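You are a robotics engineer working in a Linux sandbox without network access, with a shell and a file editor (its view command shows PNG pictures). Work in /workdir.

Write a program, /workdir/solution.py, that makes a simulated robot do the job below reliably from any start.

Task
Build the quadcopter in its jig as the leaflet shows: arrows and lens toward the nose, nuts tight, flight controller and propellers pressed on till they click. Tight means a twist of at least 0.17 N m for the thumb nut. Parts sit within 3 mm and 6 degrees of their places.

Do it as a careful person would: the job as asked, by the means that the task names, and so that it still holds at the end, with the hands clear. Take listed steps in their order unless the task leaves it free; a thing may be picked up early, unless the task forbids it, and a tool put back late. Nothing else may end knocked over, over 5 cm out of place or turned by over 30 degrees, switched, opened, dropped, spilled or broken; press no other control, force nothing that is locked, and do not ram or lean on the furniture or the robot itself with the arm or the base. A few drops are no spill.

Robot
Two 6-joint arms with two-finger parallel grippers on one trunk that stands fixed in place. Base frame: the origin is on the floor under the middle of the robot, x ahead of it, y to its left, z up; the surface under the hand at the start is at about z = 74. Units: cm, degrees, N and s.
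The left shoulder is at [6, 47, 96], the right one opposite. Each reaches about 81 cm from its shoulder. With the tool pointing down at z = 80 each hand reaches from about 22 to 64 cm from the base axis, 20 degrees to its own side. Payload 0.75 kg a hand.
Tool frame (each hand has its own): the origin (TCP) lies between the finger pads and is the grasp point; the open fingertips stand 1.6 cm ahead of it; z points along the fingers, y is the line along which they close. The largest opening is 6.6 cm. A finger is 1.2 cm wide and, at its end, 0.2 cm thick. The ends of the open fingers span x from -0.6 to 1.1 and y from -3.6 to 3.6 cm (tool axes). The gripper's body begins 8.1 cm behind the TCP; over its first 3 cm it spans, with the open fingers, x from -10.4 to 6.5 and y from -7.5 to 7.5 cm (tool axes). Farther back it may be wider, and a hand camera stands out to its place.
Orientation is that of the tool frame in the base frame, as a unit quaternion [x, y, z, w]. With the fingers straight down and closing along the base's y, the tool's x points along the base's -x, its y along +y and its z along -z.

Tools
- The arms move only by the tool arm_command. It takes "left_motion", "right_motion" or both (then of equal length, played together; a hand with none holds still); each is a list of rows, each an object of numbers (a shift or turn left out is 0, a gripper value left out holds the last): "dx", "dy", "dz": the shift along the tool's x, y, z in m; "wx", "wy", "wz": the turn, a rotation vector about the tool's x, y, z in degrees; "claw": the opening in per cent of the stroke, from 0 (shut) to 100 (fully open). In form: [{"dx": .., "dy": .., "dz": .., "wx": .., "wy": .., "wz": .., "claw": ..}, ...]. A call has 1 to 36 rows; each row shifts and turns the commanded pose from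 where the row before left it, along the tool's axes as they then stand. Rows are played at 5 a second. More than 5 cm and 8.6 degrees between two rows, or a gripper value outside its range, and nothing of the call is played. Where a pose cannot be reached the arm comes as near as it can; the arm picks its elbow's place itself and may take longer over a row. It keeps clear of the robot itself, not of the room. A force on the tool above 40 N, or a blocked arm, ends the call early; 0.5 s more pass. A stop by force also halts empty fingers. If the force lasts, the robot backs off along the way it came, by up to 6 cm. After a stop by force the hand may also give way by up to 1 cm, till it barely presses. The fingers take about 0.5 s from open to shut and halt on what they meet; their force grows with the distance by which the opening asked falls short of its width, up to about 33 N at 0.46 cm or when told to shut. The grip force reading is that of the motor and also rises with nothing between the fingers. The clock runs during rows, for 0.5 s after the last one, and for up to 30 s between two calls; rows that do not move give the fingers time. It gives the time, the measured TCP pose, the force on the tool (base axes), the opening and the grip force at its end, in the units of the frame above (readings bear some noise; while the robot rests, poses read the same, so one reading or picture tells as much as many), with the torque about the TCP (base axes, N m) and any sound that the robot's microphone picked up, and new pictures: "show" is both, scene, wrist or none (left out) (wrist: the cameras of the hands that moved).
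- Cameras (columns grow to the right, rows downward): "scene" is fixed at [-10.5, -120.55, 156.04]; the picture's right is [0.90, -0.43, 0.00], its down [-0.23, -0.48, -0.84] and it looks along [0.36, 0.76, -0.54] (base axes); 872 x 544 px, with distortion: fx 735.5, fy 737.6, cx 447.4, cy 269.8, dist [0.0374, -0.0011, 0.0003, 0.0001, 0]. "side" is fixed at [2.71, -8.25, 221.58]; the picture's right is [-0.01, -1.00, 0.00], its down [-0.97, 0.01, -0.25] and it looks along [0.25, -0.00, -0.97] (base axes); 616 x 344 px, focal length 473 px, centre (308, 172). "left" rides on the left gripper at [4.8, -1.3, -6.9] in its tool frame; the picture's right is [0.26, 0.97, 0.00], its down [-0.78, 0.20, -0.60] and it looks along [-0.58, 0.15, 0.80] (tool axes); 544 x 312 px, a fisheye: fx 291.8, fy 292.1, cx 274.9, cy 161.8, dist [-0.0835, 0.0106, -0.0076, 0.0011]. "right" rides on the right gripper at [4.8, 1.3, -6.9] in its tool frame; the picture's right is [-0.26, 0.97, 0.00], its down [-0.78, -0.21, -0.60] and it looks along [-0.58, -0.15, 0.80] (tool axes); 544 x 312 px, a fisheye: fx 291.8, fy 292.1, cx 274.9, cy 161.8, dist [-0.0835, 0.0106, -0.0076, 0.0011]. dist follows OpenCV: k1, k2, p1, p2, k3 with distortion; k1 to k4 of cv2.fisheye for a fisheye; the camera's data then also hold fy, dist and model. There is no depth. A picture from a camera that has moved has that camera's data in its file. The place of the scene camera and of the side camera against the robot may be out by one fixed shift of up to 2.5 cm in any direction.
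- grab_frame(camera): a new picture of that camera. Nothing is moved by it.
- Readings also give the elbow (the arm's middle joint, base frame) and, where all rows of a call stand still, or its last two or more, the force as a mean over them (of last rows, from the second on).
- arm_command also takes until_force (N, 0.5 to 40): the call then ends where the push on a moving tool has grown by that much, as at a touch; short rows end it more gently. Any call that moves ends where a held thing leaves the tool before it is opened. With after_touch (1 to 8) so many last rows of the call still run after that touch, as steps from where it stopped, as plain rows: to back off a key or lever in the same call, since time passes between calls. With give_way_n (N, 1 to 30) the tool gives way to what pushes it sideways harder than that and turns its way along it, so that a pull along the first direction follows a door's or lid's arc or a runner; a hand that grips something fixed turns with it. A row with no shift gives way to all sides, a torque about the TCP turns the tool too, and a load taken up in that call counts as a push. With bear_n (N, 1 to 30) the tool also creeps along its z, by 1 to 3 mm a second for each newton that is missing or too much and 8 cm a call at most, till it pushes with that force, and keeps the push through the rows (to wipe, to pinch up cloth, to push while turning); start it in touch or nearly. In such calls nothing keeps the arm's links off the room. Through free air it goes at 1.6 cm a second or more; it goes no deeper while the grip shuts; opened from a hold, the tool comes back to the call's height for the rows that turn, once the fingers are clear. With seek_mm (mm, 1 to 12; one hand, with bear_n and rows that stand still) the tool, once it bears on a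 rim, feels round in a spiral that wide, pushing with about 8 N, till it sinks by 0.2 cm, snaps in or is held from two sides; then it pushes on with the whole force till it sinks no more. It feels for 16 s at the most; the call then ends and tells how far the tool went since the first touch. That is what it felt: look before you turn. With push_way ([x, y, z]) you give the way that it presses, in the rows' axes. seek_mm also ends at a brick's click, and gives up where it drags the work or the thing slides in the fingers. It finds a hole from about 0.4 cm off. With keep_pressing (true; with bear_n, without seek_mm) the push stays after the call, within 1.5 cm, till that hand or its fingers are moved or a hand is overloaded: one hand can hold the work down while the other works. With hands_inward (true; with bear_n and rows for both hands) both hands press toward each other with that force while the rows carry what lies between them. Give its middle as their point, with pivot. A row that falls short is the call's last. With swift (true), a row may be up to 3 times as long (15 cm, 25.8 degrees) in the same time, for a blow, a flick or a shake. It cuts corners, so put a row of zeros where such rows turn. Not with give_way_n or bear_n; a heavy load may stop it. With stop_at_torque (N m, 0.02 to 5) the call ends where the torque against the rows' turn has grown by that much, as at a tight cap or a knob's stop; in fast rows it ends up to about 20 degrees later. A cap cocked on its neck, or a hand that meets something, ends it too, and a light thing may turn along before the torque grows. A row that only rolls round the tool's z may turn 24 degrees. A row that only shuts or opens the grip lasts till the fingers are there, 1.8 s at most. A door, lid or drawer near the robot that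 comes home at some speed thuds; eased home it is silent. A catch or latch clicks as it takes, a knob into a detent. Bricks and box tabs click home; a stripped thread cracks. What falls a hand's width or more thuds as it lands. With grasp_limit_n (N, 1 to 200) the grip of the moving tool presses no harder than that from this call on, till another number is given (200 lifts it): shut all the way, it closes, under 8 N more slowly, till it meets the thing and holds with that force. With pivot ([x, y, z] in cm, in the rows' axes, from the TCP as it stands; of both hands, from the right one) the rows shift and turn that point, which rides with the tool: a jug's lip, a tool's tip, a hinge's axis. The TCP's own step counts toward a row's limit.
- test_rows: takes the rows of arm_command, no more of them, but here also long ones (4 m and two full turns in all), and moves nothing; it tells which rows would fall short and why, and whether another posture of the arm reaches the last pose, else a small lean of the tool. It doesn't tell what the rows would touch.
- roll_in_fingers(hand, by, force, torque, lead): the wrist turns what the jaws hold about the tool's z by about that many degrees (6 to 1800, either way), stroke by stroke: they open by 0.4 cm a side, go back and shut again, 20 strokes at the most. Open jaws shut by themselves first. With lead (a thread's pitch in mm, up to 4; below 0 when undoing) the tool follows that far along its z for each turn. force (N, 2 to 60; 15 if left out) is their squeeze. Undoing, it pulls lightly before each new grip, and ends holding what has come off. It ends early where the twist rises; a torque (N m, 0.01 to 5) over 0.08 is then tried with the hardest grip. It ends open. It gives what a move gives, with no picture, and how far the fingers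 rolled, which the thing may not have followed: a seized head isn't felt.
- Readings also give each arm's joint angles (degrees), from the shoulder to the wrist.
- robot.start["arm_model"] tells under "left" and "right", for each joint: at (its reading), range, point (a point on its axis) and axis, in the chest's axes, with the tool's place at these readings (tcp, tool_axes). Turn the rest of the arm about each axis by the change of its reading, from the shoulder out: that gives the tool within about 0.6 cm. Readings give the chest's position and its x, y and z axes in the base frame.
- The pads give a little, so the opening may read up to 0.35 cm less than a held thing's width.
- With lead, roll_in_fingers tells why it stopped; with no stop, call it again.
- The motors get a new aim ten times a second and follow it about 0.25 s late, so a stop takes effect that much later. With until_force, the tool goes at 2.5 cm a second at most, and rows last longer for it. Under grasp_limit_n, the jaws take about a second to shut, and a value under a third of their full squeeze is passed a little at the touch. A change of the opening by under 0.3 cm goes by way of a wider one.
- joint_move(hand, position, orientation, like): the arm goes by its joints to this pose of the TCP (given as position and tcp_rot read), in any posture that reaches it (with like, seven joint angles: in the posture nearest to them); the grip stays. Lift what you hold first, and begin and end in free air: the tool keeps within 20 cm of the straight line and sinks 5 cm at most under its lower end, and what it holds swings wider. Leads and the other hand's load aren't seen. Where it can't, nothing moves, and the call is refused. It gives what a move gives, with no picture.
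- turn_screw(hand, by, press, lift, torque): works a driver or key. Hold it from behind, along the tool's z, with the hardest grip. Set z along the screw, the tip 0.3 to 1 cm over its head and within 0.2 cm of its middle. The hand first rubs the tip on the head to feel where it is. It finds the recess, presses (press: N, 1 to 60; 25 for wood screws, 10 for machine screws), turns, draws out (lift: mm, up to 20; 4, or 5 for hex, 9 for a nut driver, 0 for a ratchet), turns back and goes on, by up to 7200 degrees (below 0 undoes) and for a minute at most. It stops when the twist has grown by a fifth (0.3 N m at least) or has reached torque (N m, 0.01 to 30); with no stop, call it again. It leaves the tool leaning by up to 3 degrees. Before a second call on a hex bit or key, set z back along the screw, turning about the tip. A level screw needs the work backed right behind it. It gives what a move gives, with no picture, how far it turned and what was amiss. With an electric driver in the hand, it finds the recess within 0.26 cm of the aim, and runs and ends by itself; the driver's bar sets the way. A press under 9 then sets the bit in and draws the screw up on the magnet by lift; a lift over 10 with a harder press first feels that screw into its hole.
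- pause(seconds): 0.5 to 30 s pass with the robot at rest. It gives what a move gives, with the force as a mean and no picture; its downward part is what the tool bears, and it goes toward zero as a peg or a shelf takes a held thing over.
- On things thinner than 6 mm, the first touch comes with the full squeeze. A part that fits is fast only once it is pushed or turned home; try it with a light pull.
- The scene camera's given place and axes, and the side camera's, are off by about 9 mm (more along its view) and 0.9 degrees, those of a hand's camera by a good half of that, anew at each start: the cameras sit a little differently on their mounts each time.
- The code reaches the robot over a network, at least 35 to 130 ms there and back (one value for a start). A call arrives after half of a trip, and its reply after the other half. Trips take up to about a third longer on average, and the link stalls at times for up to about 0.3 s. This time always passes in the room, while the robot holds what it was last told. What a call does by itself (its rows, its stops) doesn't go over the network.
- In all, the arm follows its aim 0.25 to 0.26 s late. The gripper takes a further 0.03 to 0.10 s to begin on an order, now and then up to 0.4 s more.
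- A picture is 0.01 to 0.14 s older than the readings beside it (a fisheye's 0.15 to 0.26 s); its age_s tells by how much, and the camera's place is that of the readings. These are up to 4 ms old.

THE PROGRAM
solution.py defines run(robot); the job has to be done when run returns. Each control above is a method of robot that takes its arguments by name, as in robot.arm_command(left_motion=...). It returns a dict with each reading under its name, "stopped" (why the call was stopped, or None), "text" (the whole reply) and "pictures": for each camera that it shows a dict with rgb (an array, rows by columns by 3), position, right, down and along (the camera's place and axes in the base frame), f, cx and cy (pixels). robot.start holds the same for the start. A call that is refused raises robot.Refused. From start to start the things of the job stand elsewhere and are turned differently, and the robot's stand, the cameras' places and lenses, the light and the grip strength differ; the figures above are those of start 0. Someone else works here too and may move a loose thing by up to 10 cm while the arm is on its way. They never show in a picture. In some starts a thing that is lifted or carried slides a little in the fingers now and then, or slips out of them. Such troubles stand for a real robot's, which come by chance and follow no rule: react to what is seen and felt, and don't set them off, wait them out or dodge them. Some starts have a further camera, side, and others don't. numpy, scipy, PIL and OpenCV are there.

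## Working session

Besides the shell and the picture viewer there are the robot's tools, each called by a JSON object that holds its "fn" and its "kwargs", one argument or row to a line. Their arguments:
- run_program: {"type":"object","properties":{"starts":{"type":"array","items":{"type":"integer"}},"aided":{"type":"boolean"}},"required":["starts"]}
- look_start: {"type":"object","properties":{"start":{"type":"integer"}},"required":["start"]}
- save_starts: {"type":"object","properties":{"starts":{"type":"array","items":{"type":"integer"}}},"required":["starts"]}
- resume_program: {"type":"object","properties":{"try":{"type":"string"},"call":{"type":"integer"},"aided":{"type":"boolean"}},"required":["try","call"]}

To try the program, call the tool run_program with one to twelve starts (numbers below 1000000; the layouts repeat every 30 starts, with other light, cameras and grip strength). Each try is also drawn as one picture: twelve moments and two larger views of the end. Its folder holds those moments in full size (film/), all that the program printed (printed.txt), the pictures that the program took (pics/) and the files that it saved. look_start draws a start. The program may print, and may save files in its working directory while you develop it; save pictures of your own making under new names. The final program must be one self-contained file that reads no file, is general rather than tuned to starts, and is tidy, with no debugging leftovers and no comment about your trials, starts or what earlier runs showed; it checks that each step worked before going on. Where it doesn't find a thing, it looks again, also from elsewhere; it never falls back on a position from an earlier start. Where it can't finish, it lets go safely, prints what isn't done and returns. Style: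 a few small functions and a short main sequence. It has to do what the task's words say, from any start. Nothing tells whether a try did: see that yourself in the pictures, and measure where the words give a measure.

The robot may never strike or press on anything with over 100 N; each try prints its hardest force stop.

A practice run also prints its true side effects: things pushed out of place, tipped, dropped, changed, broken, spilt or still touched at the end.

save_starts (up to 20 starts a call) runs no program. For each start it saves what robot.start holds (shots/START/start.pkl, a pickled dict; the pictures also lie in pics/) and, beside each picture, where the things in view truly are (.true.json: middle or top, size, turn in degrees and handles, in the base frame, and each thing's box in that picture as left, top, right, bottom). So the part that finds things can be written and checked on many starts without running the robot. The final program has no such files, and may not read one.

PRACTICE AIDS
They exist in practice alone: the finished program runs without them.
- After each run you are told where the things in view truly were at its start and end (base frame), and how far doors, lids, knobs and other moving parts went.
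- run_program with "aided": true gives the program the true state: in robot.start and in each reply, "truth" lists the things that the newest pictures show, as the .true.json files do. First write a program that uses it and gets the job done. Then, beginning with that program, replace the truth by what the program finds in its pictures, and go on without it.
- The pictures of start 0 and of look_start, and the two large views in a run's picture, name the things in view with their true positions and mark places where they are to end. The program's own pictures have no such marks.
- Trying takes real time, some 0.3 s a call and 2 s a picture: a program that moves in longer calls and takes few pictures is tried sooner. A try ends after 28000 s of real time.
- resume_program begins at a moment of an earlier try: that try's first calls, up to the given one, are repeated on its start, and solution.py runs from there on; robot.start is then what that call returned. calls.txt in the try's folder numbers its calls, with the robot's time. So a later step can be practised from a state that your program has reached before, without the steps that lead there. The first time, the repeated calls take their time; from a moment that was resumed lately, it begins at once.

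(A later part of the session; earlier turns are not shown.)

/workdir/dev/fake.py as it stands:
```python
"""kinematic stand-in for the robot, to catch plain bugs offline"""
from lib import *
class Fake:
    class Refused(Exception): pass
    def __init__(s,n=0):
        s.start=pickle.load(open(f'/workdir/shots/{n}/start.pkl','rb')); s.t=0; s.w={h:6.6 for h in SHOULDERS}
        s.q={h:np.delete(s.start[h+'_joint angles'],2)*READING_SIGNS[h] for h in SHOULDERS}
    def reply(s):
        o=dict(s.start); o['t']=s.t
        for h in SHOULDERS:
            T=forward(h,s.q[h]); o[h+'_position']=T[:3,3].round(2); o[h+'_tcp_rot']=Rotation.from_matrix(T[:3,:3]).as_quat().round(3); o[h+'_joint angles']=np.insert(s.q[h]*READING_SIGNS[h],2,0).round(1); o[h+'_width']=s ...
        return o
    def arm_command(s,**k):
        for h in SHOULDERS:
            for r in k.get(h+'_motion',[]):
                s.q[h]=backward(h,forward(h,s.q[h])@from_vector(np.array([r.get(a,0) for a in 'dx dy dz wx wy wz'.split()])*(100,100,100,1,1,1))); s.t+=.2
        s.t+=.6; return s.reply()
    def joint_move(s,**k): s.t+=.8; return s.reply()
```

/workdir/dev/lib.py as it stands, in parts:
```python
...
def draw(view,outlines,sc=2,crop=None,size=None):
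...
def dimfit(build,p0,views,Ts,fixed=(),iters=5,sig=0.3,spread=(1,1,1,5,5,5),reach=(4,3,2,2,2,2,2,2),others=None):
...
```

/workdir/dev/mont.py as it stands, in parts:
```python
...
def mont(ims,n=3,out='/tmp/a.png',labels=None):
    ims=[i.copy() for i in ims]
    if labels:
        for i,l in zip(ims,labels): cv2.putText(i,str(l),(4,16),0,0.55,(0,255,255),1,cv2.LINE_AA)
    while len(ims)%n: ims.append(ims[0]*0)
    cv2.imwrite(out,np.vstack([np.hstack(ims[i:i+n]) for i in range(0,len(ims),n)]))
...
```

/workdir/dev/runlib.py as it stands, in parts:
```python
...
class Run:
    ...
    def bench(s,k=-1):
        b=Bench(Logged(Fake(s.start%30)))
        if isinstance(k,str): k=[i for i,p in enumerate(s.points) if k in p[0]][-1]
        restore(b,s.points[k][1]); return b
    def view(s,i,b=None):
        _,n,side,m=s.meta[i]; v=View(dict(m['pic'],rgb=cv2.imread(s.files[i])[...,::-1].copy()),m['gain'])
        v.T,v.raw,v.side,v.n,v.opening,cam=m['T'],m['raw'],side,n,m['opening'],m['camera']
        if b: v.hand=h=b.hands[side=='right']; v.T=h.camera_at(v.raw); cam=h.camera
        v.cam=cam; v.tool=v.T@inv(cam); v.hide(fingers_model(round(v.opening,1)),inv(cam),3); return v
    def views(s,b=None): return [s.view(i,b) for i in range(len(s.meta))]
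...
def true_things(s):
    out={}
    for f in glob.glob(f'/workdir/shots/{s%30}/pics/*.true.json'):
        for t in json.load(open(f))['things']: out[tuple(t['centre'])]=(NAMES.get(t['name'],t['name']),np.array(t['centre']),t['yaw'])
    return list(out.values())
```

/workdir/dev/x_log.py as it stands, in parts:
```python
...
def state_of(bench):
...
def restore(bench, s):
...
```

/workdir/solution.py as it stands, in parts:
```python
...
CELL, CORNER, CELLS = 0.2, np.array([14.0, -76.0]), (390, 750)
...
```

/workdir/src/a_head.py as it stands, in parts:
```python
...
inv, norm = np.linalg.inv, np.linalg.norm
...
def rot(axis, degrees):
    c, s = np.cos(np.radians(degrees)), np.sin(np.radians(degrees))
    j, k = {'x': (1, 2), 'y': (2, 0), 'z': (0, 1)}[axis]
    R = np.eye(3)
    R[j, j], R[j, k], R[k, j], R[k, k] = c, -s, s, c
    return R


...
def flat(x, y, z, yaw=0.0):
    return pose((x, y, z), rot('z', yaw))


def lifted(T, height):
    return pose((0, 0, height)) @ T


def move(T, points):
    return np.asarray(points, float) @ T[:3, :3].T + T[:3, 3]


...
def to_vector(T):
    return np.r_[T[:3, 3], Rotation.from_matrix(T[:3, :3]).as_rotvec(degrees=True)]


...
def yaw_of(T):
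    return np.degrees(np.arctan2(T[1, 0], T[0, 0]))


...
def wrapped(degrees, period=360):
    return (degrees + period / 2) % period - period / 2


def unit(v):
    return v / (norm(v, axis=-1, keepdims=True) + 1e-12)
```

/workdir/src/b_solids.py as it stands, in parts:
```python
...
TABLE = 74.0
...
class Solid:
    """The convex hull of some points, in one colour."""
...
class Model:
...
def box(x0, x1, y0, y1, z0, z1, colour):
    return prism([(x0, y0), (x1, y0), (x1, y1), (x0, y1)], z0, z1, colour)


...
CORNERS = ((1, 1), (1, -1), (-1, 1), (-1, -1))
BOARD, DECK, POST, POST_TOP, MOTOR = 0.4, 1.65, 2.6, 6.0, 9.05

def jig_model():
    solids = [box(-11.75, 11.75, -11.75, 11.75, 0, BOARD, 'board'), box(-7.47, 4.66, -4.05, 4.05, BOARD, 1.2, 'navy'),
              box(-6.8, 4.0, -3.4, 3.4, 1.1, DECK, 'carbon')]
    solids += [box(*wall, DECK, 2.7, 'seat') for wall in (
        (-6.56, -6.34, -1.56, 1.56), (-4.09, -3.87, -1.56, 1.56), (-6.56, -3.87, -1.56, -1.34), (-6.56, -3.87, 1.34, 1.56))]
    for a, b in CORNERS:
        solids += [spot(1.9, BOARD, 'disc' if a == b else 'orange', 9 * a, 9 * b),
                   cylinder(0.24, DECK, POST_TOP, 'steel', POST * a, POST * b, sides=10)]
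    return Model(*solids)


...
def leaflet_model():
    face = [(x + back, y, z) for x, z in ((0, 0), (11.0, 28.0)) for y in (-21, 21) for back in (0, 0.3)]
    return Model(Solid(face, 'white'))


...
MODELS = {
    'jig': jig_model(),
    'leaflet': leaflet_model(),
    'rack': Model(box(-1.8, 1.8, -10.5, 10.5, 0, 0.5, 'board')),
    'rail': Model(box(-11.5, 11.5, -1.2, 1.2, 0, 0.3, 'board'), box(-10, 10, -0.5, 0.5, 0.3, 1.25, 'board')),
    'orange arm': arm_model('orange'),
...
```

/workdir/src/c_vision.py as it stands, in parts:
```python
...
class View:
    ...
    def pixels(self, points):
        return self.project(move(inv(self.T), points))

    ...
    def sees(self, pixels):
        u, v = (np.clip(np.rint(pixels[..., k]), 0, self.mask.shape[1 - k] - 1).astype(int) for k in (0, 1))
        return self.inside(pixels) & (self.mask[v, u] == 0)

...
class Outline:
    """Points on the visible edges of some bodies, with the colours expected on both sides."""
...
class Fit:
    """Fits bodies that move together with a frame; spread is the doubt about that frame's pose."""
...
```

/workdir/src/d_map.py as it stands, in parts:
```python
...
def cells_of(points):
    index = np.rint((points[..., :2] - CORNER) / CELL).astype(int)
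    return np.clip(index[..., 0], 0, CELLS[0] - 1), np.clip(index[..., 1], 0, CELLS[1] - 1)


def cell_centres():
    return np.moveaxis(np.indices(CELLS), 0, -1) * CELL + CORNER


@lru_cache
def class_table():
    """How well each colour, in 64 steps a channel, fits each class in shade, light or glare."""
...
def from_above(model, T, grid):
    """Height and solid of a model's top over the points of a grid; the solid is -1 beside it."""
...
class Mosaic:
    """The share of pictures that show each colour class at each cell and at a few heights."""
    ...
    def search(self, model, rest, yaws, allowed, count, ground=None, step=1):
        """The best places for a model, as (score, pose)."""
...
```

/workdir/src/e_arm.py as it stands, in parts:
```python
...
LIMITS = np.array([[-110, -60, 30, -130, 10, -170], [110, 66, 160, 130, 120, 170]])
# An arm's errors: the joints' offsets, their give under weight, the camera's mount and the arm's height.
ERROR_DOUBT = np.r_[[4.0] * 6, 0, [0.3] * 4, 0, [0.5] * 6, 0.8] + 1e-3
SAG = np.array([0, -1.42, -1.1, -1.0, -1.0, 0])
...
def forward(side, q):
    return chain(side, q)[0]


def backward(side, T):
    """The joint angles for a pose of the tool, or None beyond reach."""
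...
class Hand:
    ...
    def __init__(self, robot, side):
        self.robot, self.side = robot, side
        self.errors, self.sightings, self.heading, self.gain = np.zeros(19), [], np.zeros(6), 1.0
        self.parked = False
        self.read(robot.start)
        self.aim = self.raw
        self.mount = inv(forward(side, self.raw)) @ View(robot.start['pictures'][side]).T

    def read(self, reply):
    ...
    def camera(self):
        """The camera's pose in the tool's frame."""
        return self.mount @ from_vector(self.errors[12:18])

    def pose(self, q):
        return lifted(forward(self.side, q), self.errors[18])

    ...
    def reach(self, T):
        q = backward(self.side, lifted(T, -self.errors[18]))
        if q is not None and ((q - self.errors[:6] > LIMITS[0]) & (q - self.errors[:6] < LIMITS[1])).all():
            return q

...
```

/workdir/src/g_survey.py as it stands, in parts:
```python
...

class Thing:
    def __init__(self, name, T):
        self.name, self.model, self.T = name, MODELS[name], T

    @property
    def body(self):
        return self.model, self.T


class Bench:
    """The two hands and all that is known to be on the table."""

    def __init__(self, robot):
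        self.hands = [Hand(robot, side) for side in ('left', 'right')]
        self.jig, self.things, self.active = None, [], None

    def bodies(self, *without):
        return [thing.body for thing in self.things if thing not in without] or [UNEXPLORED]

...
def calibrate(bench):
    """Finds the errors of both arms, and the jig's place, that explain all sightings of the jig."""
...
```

View /tmp/a.png

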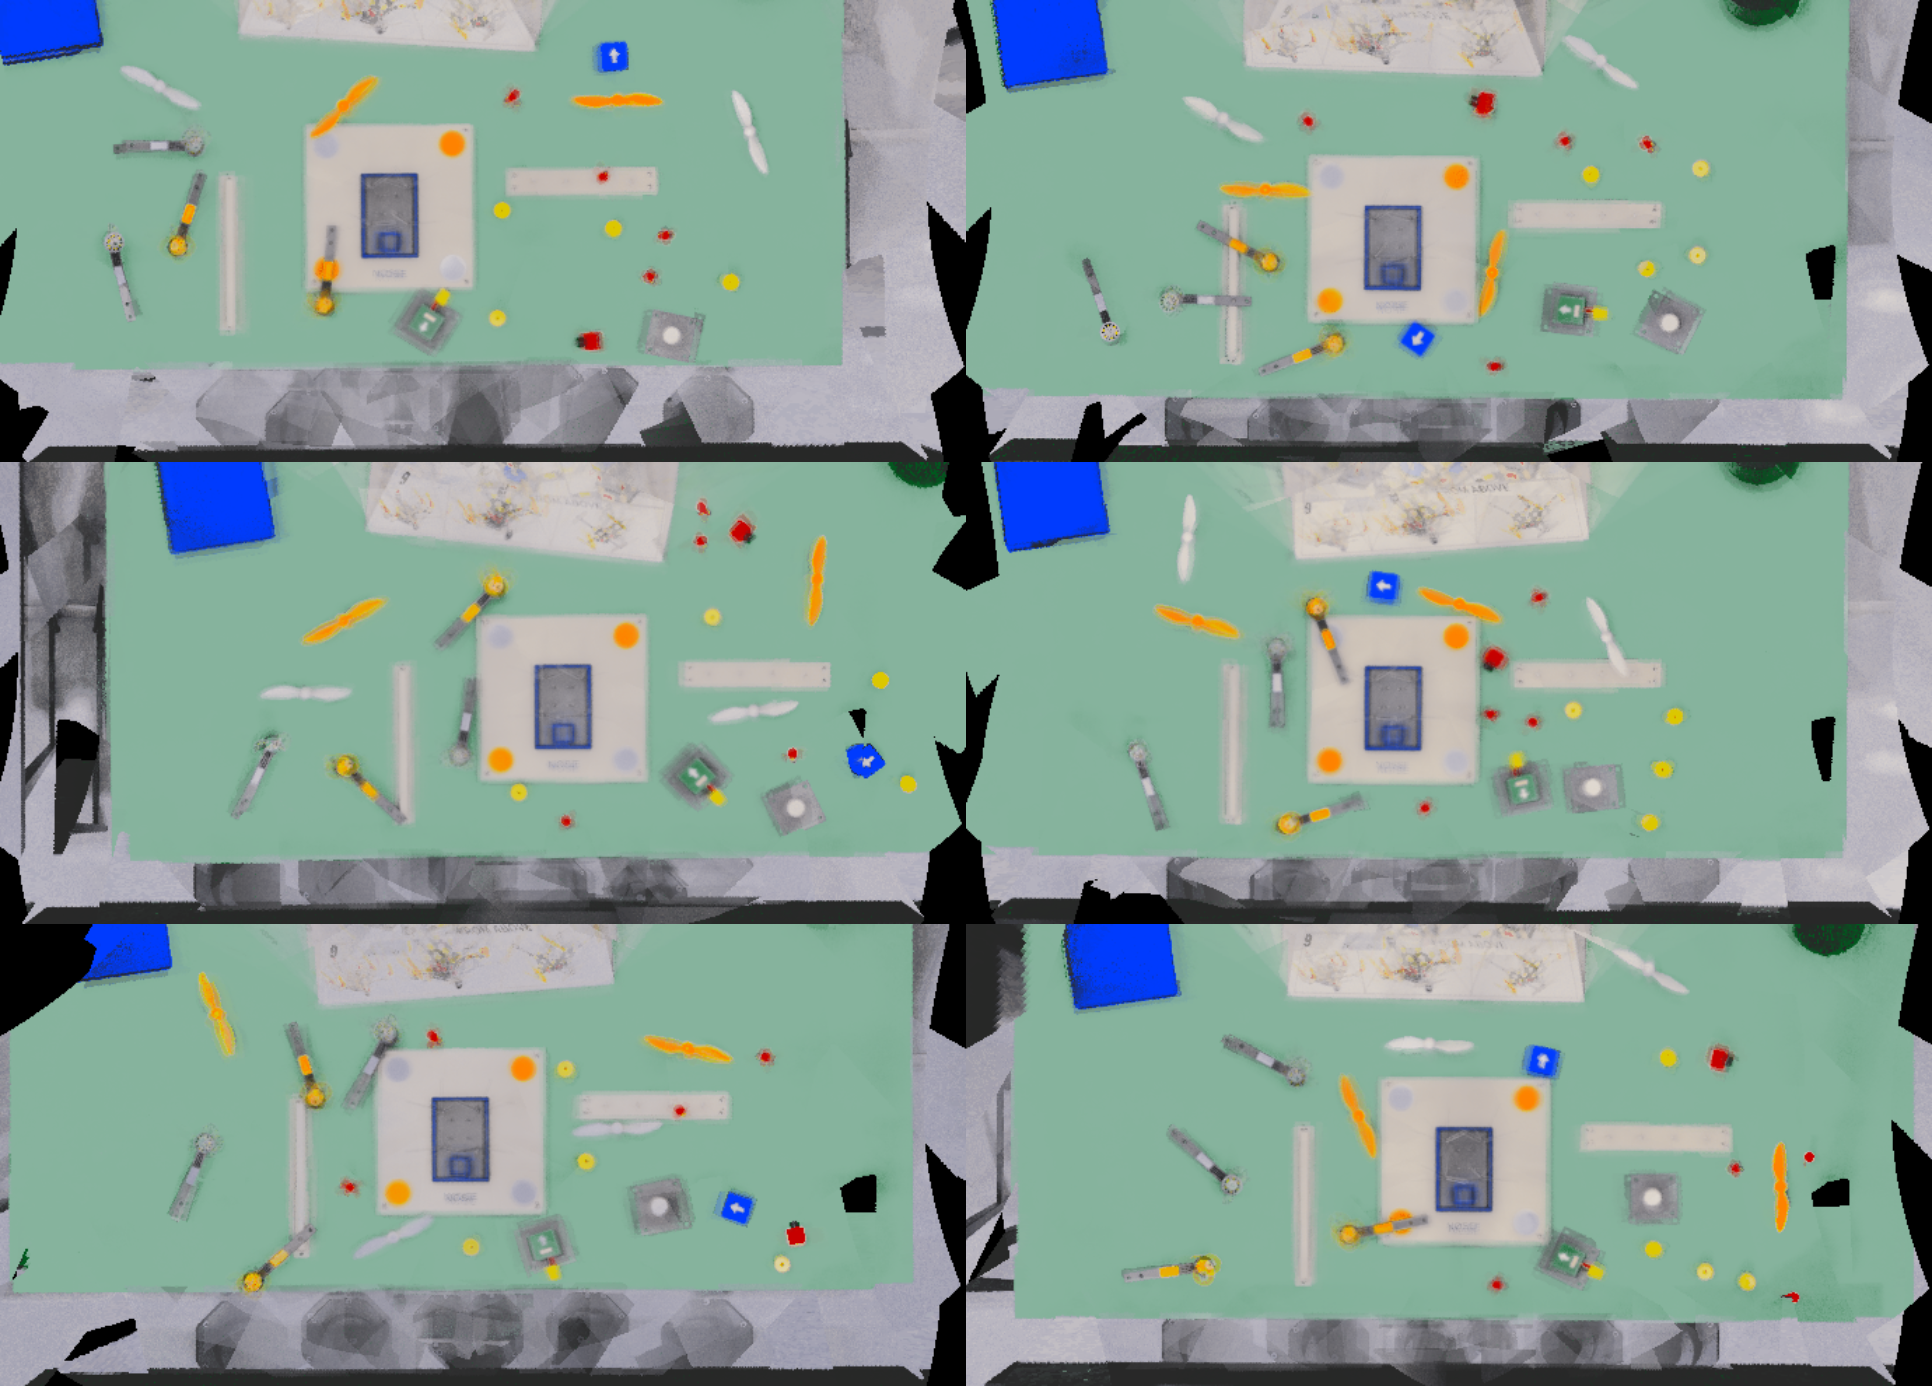

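```bash
cd /workdir; cat > /tmp/t.py <<'EOF'
import sys; sys.path.insert(0,'/workdir/dev')
from runlib import *
ims=[]
for s in ('10','25'):
    r=Run('009_start'+s); b=r.bench(); vs=r.views(b); m=Mosaic(vs); J=b.jig.T
    xy=cell_centres(); loc=move(inv(J),np.dstack([xy,np.full(CELLS,TABLE)]))
    off=(abs(loc[...,:2]).max(-1)>12.5)&(xy[...,0]>23)
    for name,build,p in (('leaflet',lambda p:Model(Solid([(x+k,y,z) for x,z in((0,0),(p['b'],p['h'])) for y in(-p['w'],p['w']) for k in(0,.3)],'white')),dict(b=11,h=28,w=21)),
        ('rack',lambda p:Model(box(-p['a'],p['a'],-p['b'],p['b'],0,p['h'],'board')),dict(a=1.8,b=10.5,h=.5)),
        ('rail',lambda p:Model(box(-p['a'],p['a'],-p['b'],p['b'],0,p['h'],'board'),box(-p['c'],p['c'],-p['d'],p['d'],p['h'],p['g'],'board')),dict(a=11.5,b=1.2,h=.3,c=10,d=.5,g=1.25))):
        t=time.time(); f=m.search(MODELS[name],np.eye(4),range(-16,17,2),off,2,step=2); print(name,[(round(a,2),to_vector(inv(J)@T)[[0,1,5]]) for a,T in f],time.time()-t)
        T=f[0][1]; pts=move(T,MODELS[name].ends.reshape(-1,3)); ok=sorted(vs,key=lambda v:-v.sees(v.pixels(pts)).mean()+norm(v.T[:3,3]-T[:3,3])/300)[:8]
        Ts=[Fit(v,[(MODELS[name],T)],T,[.3,.3,.1,.3,.3 if name!='leaflet' else 4,1],reach=14).T for v in ok]
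        p,Ts=dimfit(build,p,ok,Ts,spread=(.5,.5,.05,.2,.2,1),sig=1,reach=(12,8,5,3,2,2,2),iters=7)
        for v,T in list(zip(ok,Ts))[:3]: ims.append(draw(v,[Outline(v,[(build(p),T)])],1.15))
mont(ims[:9],3)
EOF
python3 /tmp/t.py
```

```text
leaflet [(0.78, array([20.66 ,  5.352, -6.333])), (0.77, array([ 44.162, -24.491,  -0.333]))] 4.027116775512695
rms 0.215 b=12.690±0.313, h=26.321±0.178, w=20.950±0.068
rack [(0.98, array([  2.961, -27.633,  -0.333])), (0.94, array([  2.949, -29.632,  -0.333]))] 2.3689205646514893
rms 0.155 a=1.776±0.009, b=10.516±0.046, h=0.007±0.038
rail [(0.88, array([-6.199, 23.342, -0.333])), (0.84, array([-8.24 , 23.353,  1.667]))] 2.619664430618286
rms 0.298 a=11.423±0.040, b=1.164±0.009, h=0.075±0.034, c=10.403±0.078, d=0.516±0.013, g=0.982±0.033
leaflet [(0.76, array([22.349,  1.386, -1.857])), (0.75, array([22.344,  3.386, -1.857]))] 4.353188514709473
rms 0.153 b=10.542±0.599, h=26.211±0.185, w=21.164±0.156
rack [(0.98, array([  3.266, -27.677,   0.143])), (0.93, array([  3.271, -29.677,   0.143]))] 2.3379766941070557
rms 0.167 a=1.781±0.009, b=10.486±0.035, h=0.019±0.041
rail [(0.94, array([-6.717, 23.219,  0.143])), (0.89, array([-4.717, 23.224,  0.143]))] 2.7469356060028076
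rms 0.274 a=11.448±0.033, b=1.164±0.010, h=0.048±0.034, c=10.503±0.070, d=0.509±0.013, g=0.935±0.033
```

View /tmp/a.png

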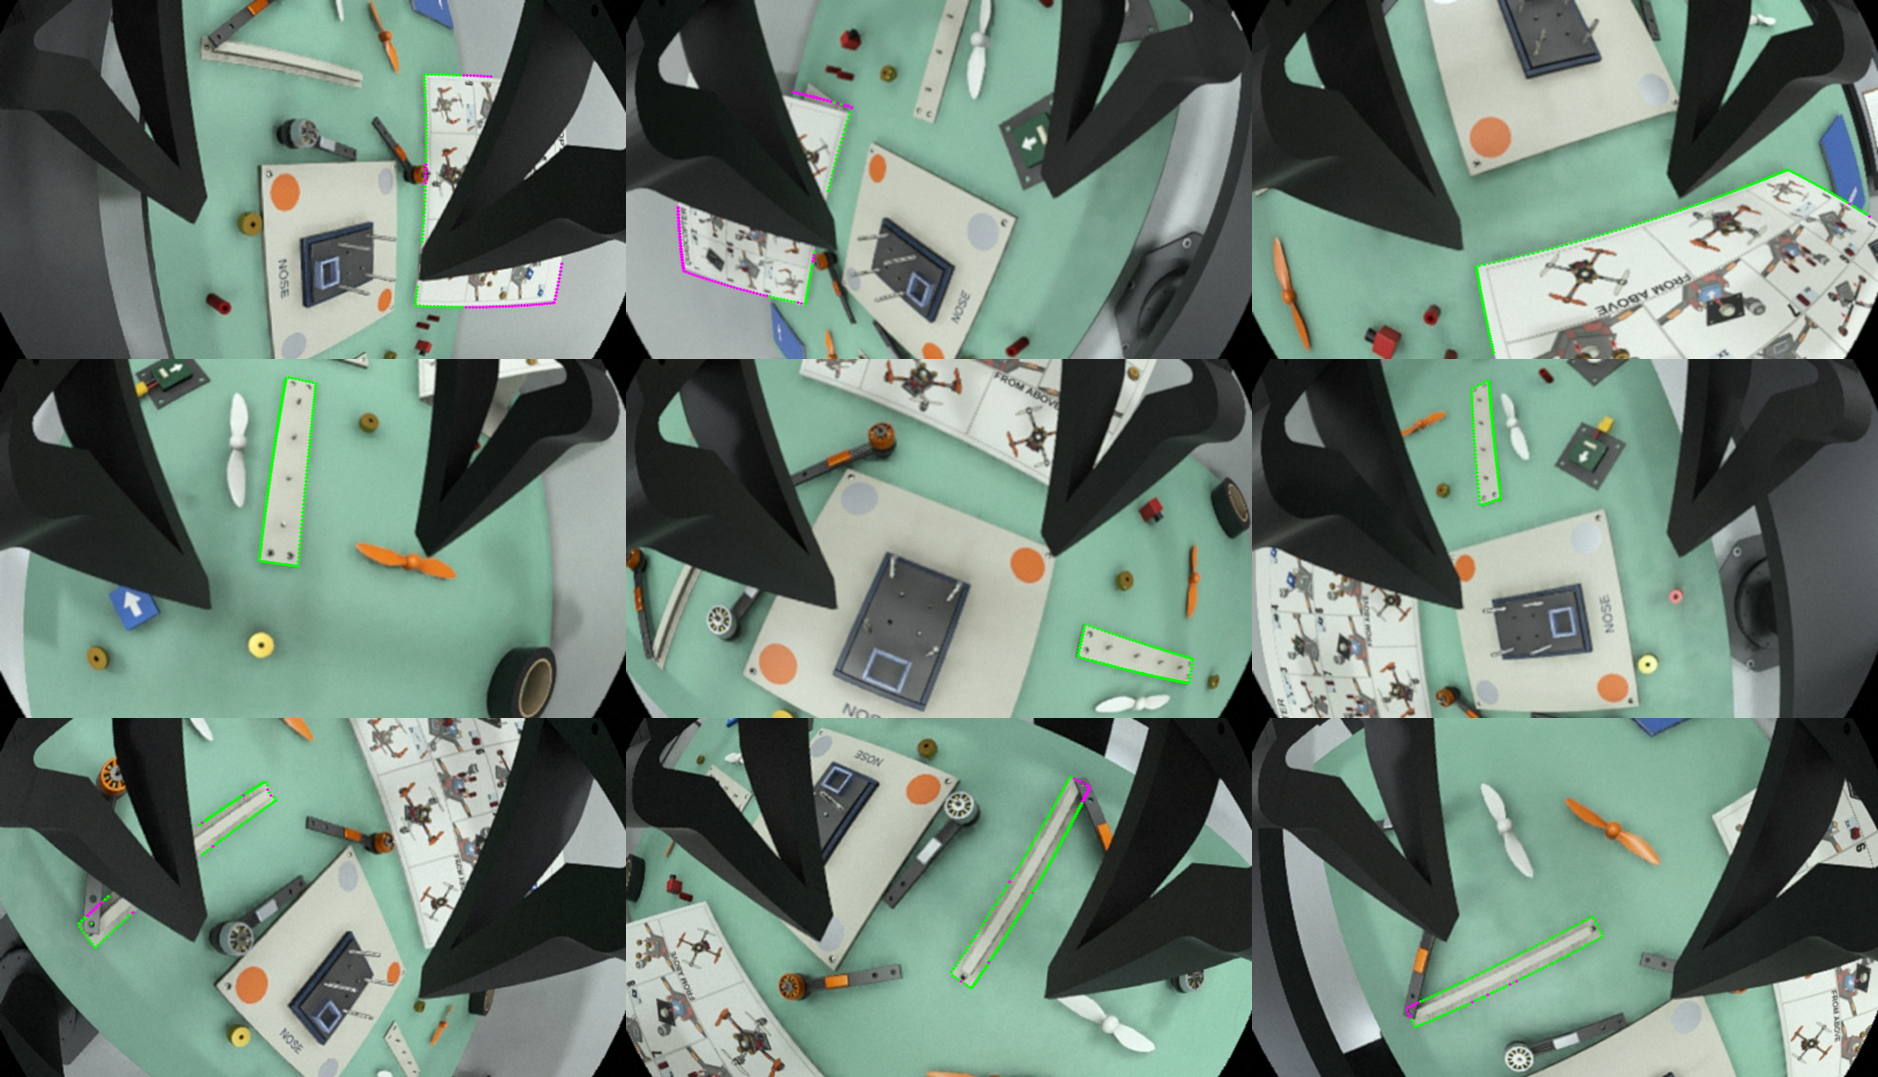

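```bash
cd /workdir; cat > /tmp/t.py <<'EOF'
import sys; sys.path.insert(0,'/workdir/dev')
from runlib import *
for s in ('10','25','0','5'):
    r=Run('009_start'+s); b=r.bench(); vs=r.views(b); print(s,[h.errors[18].round(2) for h in b.hands])
    for name,c,yaw in true_things(int(s)):
        if name not in('spacer','flight controller','camera','top plate'): continue
        M=MODELS[name]; T=flat(c[0],c[1],TABLE,yaw+90); T=T@pose(-(M.low+M.high)/2*(1,1,0))
        H=np.zeros((3,3)); g=np.zeros(3); n=0; res=[]
        for v in vs:
            if norm(v.T[:3,3]-c)>45 or not v.sees(v.pixels(move(T,M.ends.reshape(-1,3)))).all(): continue
            f=Fit(v,[(M,T)],T,[.6,.6,.6,.5,.5,3],reach=12,spacing=2)
            if f.score<.5: continue
            mid=move(f.T,(M.low+M.high)/2); w=unit(mid-v.T[:3,3]); P=(np.eye(3)-np.outer(w,w))/norm(mid-v.T[:3,3])**2; H+=P; g+=P@mid; n+=1
        if n>3: print('  ',name,n,np.linalg.solve(H,g)-move(T,(M.low+M.high)/2))
EOF
python3 /tmp/t.py
```

```text
10 [np.float64(-0.36), np.float64(-0.19)]
   spacer 4 [ 0.304  0.367 -0.308]
25 [np.float64(-0.45), np.float64(-0.5)]
   camera 4 [-0.245 -0.23  -0.461]
   spacer 7 [ 0.159 -0.222 -0.378]
   flight controller 7 [ 0.071 -0.34  -0.405]
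0 [np.float64(-0.45), np.float64(-0.66)]
   spacer 9 [ 0.179 -0.109 -0.468]
   spacer 9 [ 0.268 -0.082 -0.402]
   spacer 7 [ 0.251 -0.136 -0.378]
   flight controller 8 [ 0.205 -0.114 -0.404]
5 [np.float64(-0.4), np.float64(-0.4)]
   spacer 6 [-0.022 -0.232 -0.371]
   spacer 9 [-0.231 -0.232 -0.34 ]
   spacer 7 [-0.252 -0.083 -0.375]
   flight controller 13 [-0.121 -0.039 -0.451]
```

```bash
cd /workdir; python3 - <<'EOF'
def sub(p,*pairs):
    s=open('/workdir/'+p).read()
    for a,b in zip(pairs[::2],pairs[1::2]):
        assert a in s,a
        s=s.replace(a,b)
    open('/workdir/'+p,'w').write(s)
sub('src/b_solids.py','0.4, 1.65, 2.6, 6.0, 9.05','0.8, 2.05, 2.6, 6.4, 9.05','BOARD, 1.2,','BOARD, 1.6,','3.4, 1.1, DECK','3.4, 1.5, DECK','DECK, 2.7,','DECK, 3.1,',
 '((0, 0), (11.0, 28.0))','((0, 0), (12.5, 26.9))',
 "box(-1.8, 1.8, -10.5, 10.5, 0, 0.5, 'board')","box(-1.78, 1.78, -10.5, 10.5, 0, 0.5, 'board')",
 "box(-11.5, 11.5, -1.2, 1.2, 0, 0.3, 'board'), box(-10, 10, -0.5, 0.5, 0.3, 1.25, 'board')","box(-11.45, 11.45, -1.17, 1.17, 0, 0.45, 'board'), box(-10.45, 10.45, -0.5, 0.5, 0.45, 1.3, 'board')")
sub('src/e_arm.py',"their give under weight, the camera's mount and the arm's height.","their give under weight and the camera's mount.","[0.5] * 6, 0.8]","[0.5] * 6]","np.zeros(19)","np.zeros(18)",
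 "return lifted(forward(self.side, q), self.errors[18])","return forward(self.side, q)","backward(self.side, lifted(T, -self.errors[18]))","backward(self.side, T)","self.errors[12:18]","self.errors[12:]")
sub('dev/runlib.py',"restore(b,s.points[k][1]); return b","""restore(b,s.points[k][1])
        if len(b.hands[0].errors)==19:
            for h in b.hands: h.errors=h.errors[:18]; h.sightings=[(a,T@pose((0,0,-.4)),w) for a,T,w in h.sightings]
            calibrate(b)
        return b""")
EOF
cat > dev/sub.py <<'EOF'
def sub(p,*pairs):
    s=open('/workdir/'+p).read()
    for a,b in zip(pairs[::2],pairs[1::2]):
        assert a in s,a
        s=s.replace(a,b)
    open('/workdir/'+p,'w').write(s)
def between(p,a,b,new):
    s=open('/workdir/'+p).read(); i=s.index(a); j=s.index(b,i+1) if b else len(s)
    open('/workdir/'+p,'w').write(s[:i]+new+s[j:])
EOF
sed -i 's/\[h.errors\[18\].round(2) for h in b.hands\]/[h.errors.round(1) for h in b.hands]/' /tmp/t.py; python3 /tmp/t.py
```

```text
10 [array([ 1.5, -0.5,  0.6, -2.1,  1.1, -3. , -0. ,  0.3, -0.1, -0.1,  0. ,  0. ,  0. ,  0.5,  0.4, -0.4, -0. , -0.1]), array([-1.7, -1. ,  0.7,  5.7, -1.4, -0.6,  0. ,  0.4, -0.1, -0.2, -0.2,  0. ,  0.3, -0.5,  0. , -0.7, -0.1, -0.1])]
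   spacer 6 [0.28  0.345 0.019]
25 [array([ 0.7, -0.3,  0.2, -2.5, -0.9, -4.2,  0. ,  0. , -0. , -0.2, -0.1, -0. ,  0.3, -0.4,  0.4,  0.2,  0.3,  0.1]), array([-1.8, -0.3,  0.2,  3.8,  0.3, -1.3,  0. ,  0.2, -0. , -0.2, -0.1, -0. , -0.1,  0.3,  0.4,  0.1,  0.3,  0.2])]
   camera 4 [-0.207 -0.235 -0.078]
   spacer 10 [ 0.202 -0.2    0.02 ]
   flight controller 7 [ 0.103 -0.328 -0.02 ]
0 [array([-0.5,  0.1,  0. ,  1.2, -1.3, -0.6, -0. , -0.1,  0.1,  0. , -0. ,  0. , -0.2,  0.2, -0.4, -0.3,  0.1,  0.1]), array([ 0.8,  0.7, -0.7, -2.3, -0.1, -2.8,  0. , -0.5,  0.1,  0.4, -0. ,  0. , -0.5, -0. , -0.9, -0.5,  0.3,  0.2])]
   spacer 9 [ 0.254 -0.058 -0.039]
   spacer 9 [ 0.345 -0.042 -0.008]
   spacer 6 [ 0.298 -0.086 -0.02 ]
   flight controller 8 [ 0.269 -0.081 -0.01 ]
5 [array([-0.7, -0.2,  0.3,  1.6, -0.7, -2.7, -0. , -0. ,  0.1, -0. , -0. , -0. ,  0.1,  0.1,  0.8,  0.4, -0.2, -0.2]), array([-1. , -0.5,  0.5,  2. ,  0.8, -1.7,  0. ,  0.1, -0. , -0.1, -0. ,  0. ,  0.2, -0.2, -0.3, -0.5,  0.2,  0.1])]
   spacer 7 [-0.014 -0.23  -0.036]
   spacer 9 [-0.227 -0.24   0.019]
   spacer 8 [-0.246 -0.067  0.   ]
   flight controller 13 [-0.121 -0.036 -0.052]
```

```bash
cd /workdir; cat > src/h_parts.py <<'EOF'


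# ---------------------------------------------------------------- finding the parts

FIXTURES = ['leaflet', 'rack', 'rail']
PARTS = (['orange arm', 'silver arm', 'orange propeller', 'white propeller'] * 2 + ['spacer', 'nut'] * 4
         + ['power board', 'flight controller', 'camera', 'top plate'])
VIEW_DOUBT = np.diag(np.array([0.15, 0.15, 0.1, 0.2, 0.2, 0.3]) ** 2)


def observe(thing, view, others, reach=10, least=0.35):
    """Corrects a thing's pose from a picture that shows it; gives the fit."""
    fit = Fit(view, [thing.body], thing.T, thing.doubt + VIEW_DOUBT, others, reach, spacing=2.0)
    if fit.score > least and fit.count > 20:
        thing.T, thing.doubt = fit.T, 3 * fit.doubt
    return fit


def confirm(thing, views, others):
    """Fits a thing to the pictures that show it best and tells how well they bear it out."""
    corners = move(thing.T, thing.model.ends.reshape(-1, 3)[::5])

    def worth(view):
        way = view.T[:3, 3] - corners.mean(0)
        return view.sees(view.pixels(corners)).mean() ** 3 * unit(way)[2] / norm(way)

    best = [view for view in sorted(views, key=worth)[-4:] if worth(view) > 0.004][::-1]
    scores = sorted(observe(thing, view, others).score for view in best)
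    return np.mean(scores[-2:]) if scores else 0.0


def candidates(bench, mosaic, name, allowed, count):
    """Places where the mosaic may show a thing of this name, as (score, thing)."""
    kind, fixed = KINDS[name.split()[-1]], [thing for thing in bench.things if thing.fixed]
    ground = np.max([np.zeros(CELLS)] + [thing.heights() for thing in fixed], axis=0)
    for rest in kind.rests:
        for score, T in mosaic.search(MODELS[name], rest, kind.yaws, allowed, count, ground > 0, kind.step):
            thing = Thing(name, lifted(T, min(ground[cells_of(move(T, kind.foot))], 1.3)))
            yield score, thing


def identify(bench, views, names, allowed):
    """Finds things of these names in some pictures, and adds them to the bench."""
    mosaic, found = Mosaic(views), []
    for group in ([name for name in names if name in FIXTURES], [name for name in names if name not in FIXTURES]):
        free, ranked = allowed.copy(), []
        for thing in bench.things:
            free &= thing.heights() <= (1.4 if thing.fixed and group[:1] != FIXTURES[:1] else 0)
        for name in set(group):
            for score, thing in candidates(bench, mosaic, name, free, group.count(name) + 2):
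                ranked.append((score * confirm(thing, views, bench.bodies()), score, thing))
        for merit, score, thing in sorted(ranked, key=lambda item: -item[0]):
            area = thing.heights() > 0
            if (merit > 0.2 and [t.name for t in found].count(thing.name) < group.count(thing.name)
                    and (area & ~free).sum() < 0.3 * area.sum()):
                free &= ~area | thing.fixed
                thing.merit = merit, score
                found.append(thing)
                bench.things.append(thing)
            else:
                thing.merit = merit, score
                bench.rejected.append(thing)
    return found
EOF
python3 - <<'EOF'
import sys; sys.path.insert(0,'/workdir/dev')
from sub import *
between('src/g_survey.py','class Thing','class Bench','''class Kind:
    """How things of one kind lie about: their rests, the point they stand on and the doubt in their pose."""

    def __init__(self, yaws, doubt=(0.3, 0.3, 0.15, 1, 1, 6), rests=(np.eye(4),), foot=(0, 0, 0), step=1):
        self.yaws, self.doubt, self.rests, self.foot, self.step = yaws, np.diag(np.square(doubt)), rests, foot, step


ANY_YAW, SQUARE = range(0, 360, 8), range(-16, 17, 2)
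KINDS = dict(
    jig=Kind(SQUARE), leaflet=Kind(SQUARE, (0.5, 0.5, 0.1, 0.3, 2, 2), step=3), rack=Kind(SQUARE, step=2), rail=Kind(SQUARE, step=2),
    arm=Kind(range(0, 360, 4), (0.3, 0.3, 0.6, 6, 4, 3), [pose((0, 0, 0.6), rot('y', -4.5))], (MOTOR, 0, 0)),
    propeller=Kind(range(0, 180, 4), (0.3, 0.3, 0.15, 3, 4, 3), step=2),
    board=Kind(ANY_YAW), controller=Kind(ANY_YAW), camera=Kind(ANY_YAW, (0.3, 0.3, 0.15, 1, 1, 12)), plate=Kind(range(0, 90, 6)),
    spacer=Kind([0], (0.3, 0.3, 0.15, 1, 1, 0.01)), nut=Kind([0], (0.3, 0.3, 0.15, 1, 1, 0.01)))


class Thing:
    def __init__(self, name, T):
        self.name, self.model, self.T = name, MODELS[name], T
        self.kind = name.split()[-1]
        self.doubt, self.fixed = KINDS[self.kind].doubt, name in ('jig', 'leaflet', 'rack', 'rail')

    @property
    def body(self):
        return self.model, self.T

    def heights(self):
        """The height of its top above the table in each cell."""
        return np.maximum(from_above(self.model, self.T, cell_centres().reshape(-1, 2))[0] - TABLE, 0).reshape(CELLS)


''')
sub('src/d_map.py','def cell_centres','@lru_cache\ndef cell_centres')
EOF
cat > dev/t_find.py <<'EOF'
import sys; sys.path.insert(0,'/workdir/dev')
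from runlib import *
def check(b,s):
    tt=true_things(s)
    for t in b.things[1:]+b.rejected:
        c=move(t.T,(t.model.low+t.model.high)/2); m=[(norm(c-p),p,y) for n,p,y in tt if n==t.name]; d,p,y=min(m,key=lambda a:a[0]) if m else (0,c,yaw_of(t.T)-90)
        e=wrapped(yaw_of(t.T)-y-(0 if 'arm' in t.name else 90),dict(spacer=1e-3,nut=1e-3,plate=90,propeller=180).get(t.kind,360))
        rej=t in b.rejected
        if (rej and t.merit[0]>.2) or (not rej and (d>.8 or abs(e)>3 or t.merit[0]<.45 or '-v' in sys.argv)): print('  REJ' if rej else '     ',t.name,np.round(t.merit,2),c.round(1),'err',(c-p).round(2),round(e,1),'tilt',to_vector(inv(flat(0,0,0,yaw_of(t.T)))@t.T)[3:5].round(1))
for s in [a for a in sys.argv[1:] if a[0]!='-']:
    r=Run('009_start'+s); b=r.bench(); vs=r.views(b); b.things=[b.jig]; b.rejected=[]; t=time.time()
    f=identify(b,vs,FIXTURES+PARTS,cell_centres()[...,0]>22); print(s,len(f),time.time()-t); check(b,int(s))
    pickle.dump(state_of(b),open(f'/tmp/found{s}.pkl','wb'))
EOF
python3 dev/t_find.py 2 -v
```

```text
2 20 82.26622200012207
      rack [0.9  0.98] [ 54.2 -15.2  74.1] err [0. 0. 0.] 0.0 tilt [-0.  -0.3]
      rail [0.85 0.96] [43.7 35.  74.6] err [0. 0. 0.] 0.0 tilt [ 1.  -0.1]
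      white propeller [0.86 0.97] [ 61.1 -39.2  75.1] err [-0.51  0.3   0.2 ] 0.9 tilt [-0.7 -0.5]
      white propeller [0.84 0.95] [67.6 45.2 75.2] err [-0.77  0.45  0.25] 0.6 tilt [-3.  -0.5]
      orange propeller [0.81 0.89] [ 65.8 -20.2  75.2] err [-0.35  0.41  0.28] 0.2 tilt [-2.4  1. ]
      flight controller [0.79 0.82] [ 72.4 -19.8  74.5] err [-0.15  0.35 -0.08] 0.3 tilt [0.2 0.5]
      top plate [0.76 0.8 ] [ 32.2 -28.1  74.7] err [-0.17  0.15 -0.05] 0.3 tilt [-0.2  0.3]
      nut [0.76 0.99] [49.9 -3.9 74.8] err [0. 0. 0.] 0.0 tilt [ 0.2 -0.3]
      orange propeller [0.74 0.83] [64.9 18.8 75.1] err [-0.55  0.35  0.06] 0.4 tilt [-1.9 -1.7]
      camera [0.7  0.85] [ 31.2 -16.   75.3] err [-0.33  0.09 -0.07] 0.2 tilt [-0.9 -0.1]
      nut [0.68 0.97] [ 47.2 -19.7  75. ] err [0. 0. 0.] 0.0 tilt [-0.5 -0.4]
      spacer [0.68 1.  ] [ 54.7 -18.3  75.8] err [-0.47  0.31  0.04] 0.0 tilt [ 1. -0.]
      nut [0.67 0.97] [ 39.6 -36.5  75. ] err [0. 0. 0.] 0.0 tilt [0.3 0.3]
      power board [0.67 0.76] [34.6  6.5 74.8] err [-0.49  0.14  0.02] -0.0 tilt [ 0.1 -0.5]
      nut [0.61 0.88] [34.4 -3.2 74.8] err [0. 0. 0.] 0.0 tilt [-0.1  0.1]
      spacer [0.57 0.84] [ 46.2 -27.2  75.4] err [-0.46  0.18  0.13] 0.0 tilt [0.3 1.1]
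      spacer [0.51 0.81] [ 40.5 -25.   75.4] err [-0.33  0.26  0.05] 0.0 tilt [-0.6  0.5]
      orange arm [0.51 0.7 ] [49.4 41.  76. ] err [-0.79  0.26  0.15] 0.7 tilt [ 0.  -6.7]
      spacer [0.5 0.8] [66.1 -5.3 75.3] err [-0.31  0.31 -0.04] 0.0 tilt [-0.9 -1. ]
      orange arm [0.49 0.73] [41.3 21.1 76.2] err [-0.57  0.19 -0.05] 0.4 tilt [ 0.4 -2.5]
  REJ rack [0.85 0.94] [ 53.9 -15.2  74.4] err [0. 0. 0.] 0.0 tilt [ 0.2 -0.2]
  REJ rail [0.67 0.9 ] [41.9 34.8 74.6] err [0. 0. 0.] 0.0 tilt [ 1.2 -0.1]
  REJ rail [0.66 0.9 ] [45.8 35.1 74.6] err [0. 0. 0.] 0.0 tilt [ 1.3 -0. ]
  REJ rack [0.58 0.88] [ 54.  -19.3  74.4] err [0. 0. 0.] 0.0 tilt [ 0.2 -0.3]
  REJ top plate [0.76 0.79] [ 32.2 -28.1  74.7] err [-0.17  0.15 -0.05] 0.3 tilt [-0.3 -0.2]
  REJ white propeller [0.42 0.96] [51.1 21.1 75.6] err [-17.35 -23.62   0.71] -89.4 tilt [0.1 4.6]
  REJ orange propeller [0.29 0.79] [ 65.6 -22.2  74.9] err [-0.45 -1.58  0.05] 0.3 tilt [0.  1.2]
  REJ orange propeller [0.28 0.75] [ 65.9 -18.2  75. ] err [-0.17  2.38  0.1 ] -3.5 tilt [0.6 1.5]
  REJ nut [0.22 0.76] [37.5  4.9 74.6] err [0. 0. 0.] 0.0 tilt [0. 0.]
  REJ orange arm [0.21 0.57] [49.3 41.1 75.8] err [-0.87  0.37 -0.03] -179.6 tilt [-1.6  2.2]
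```

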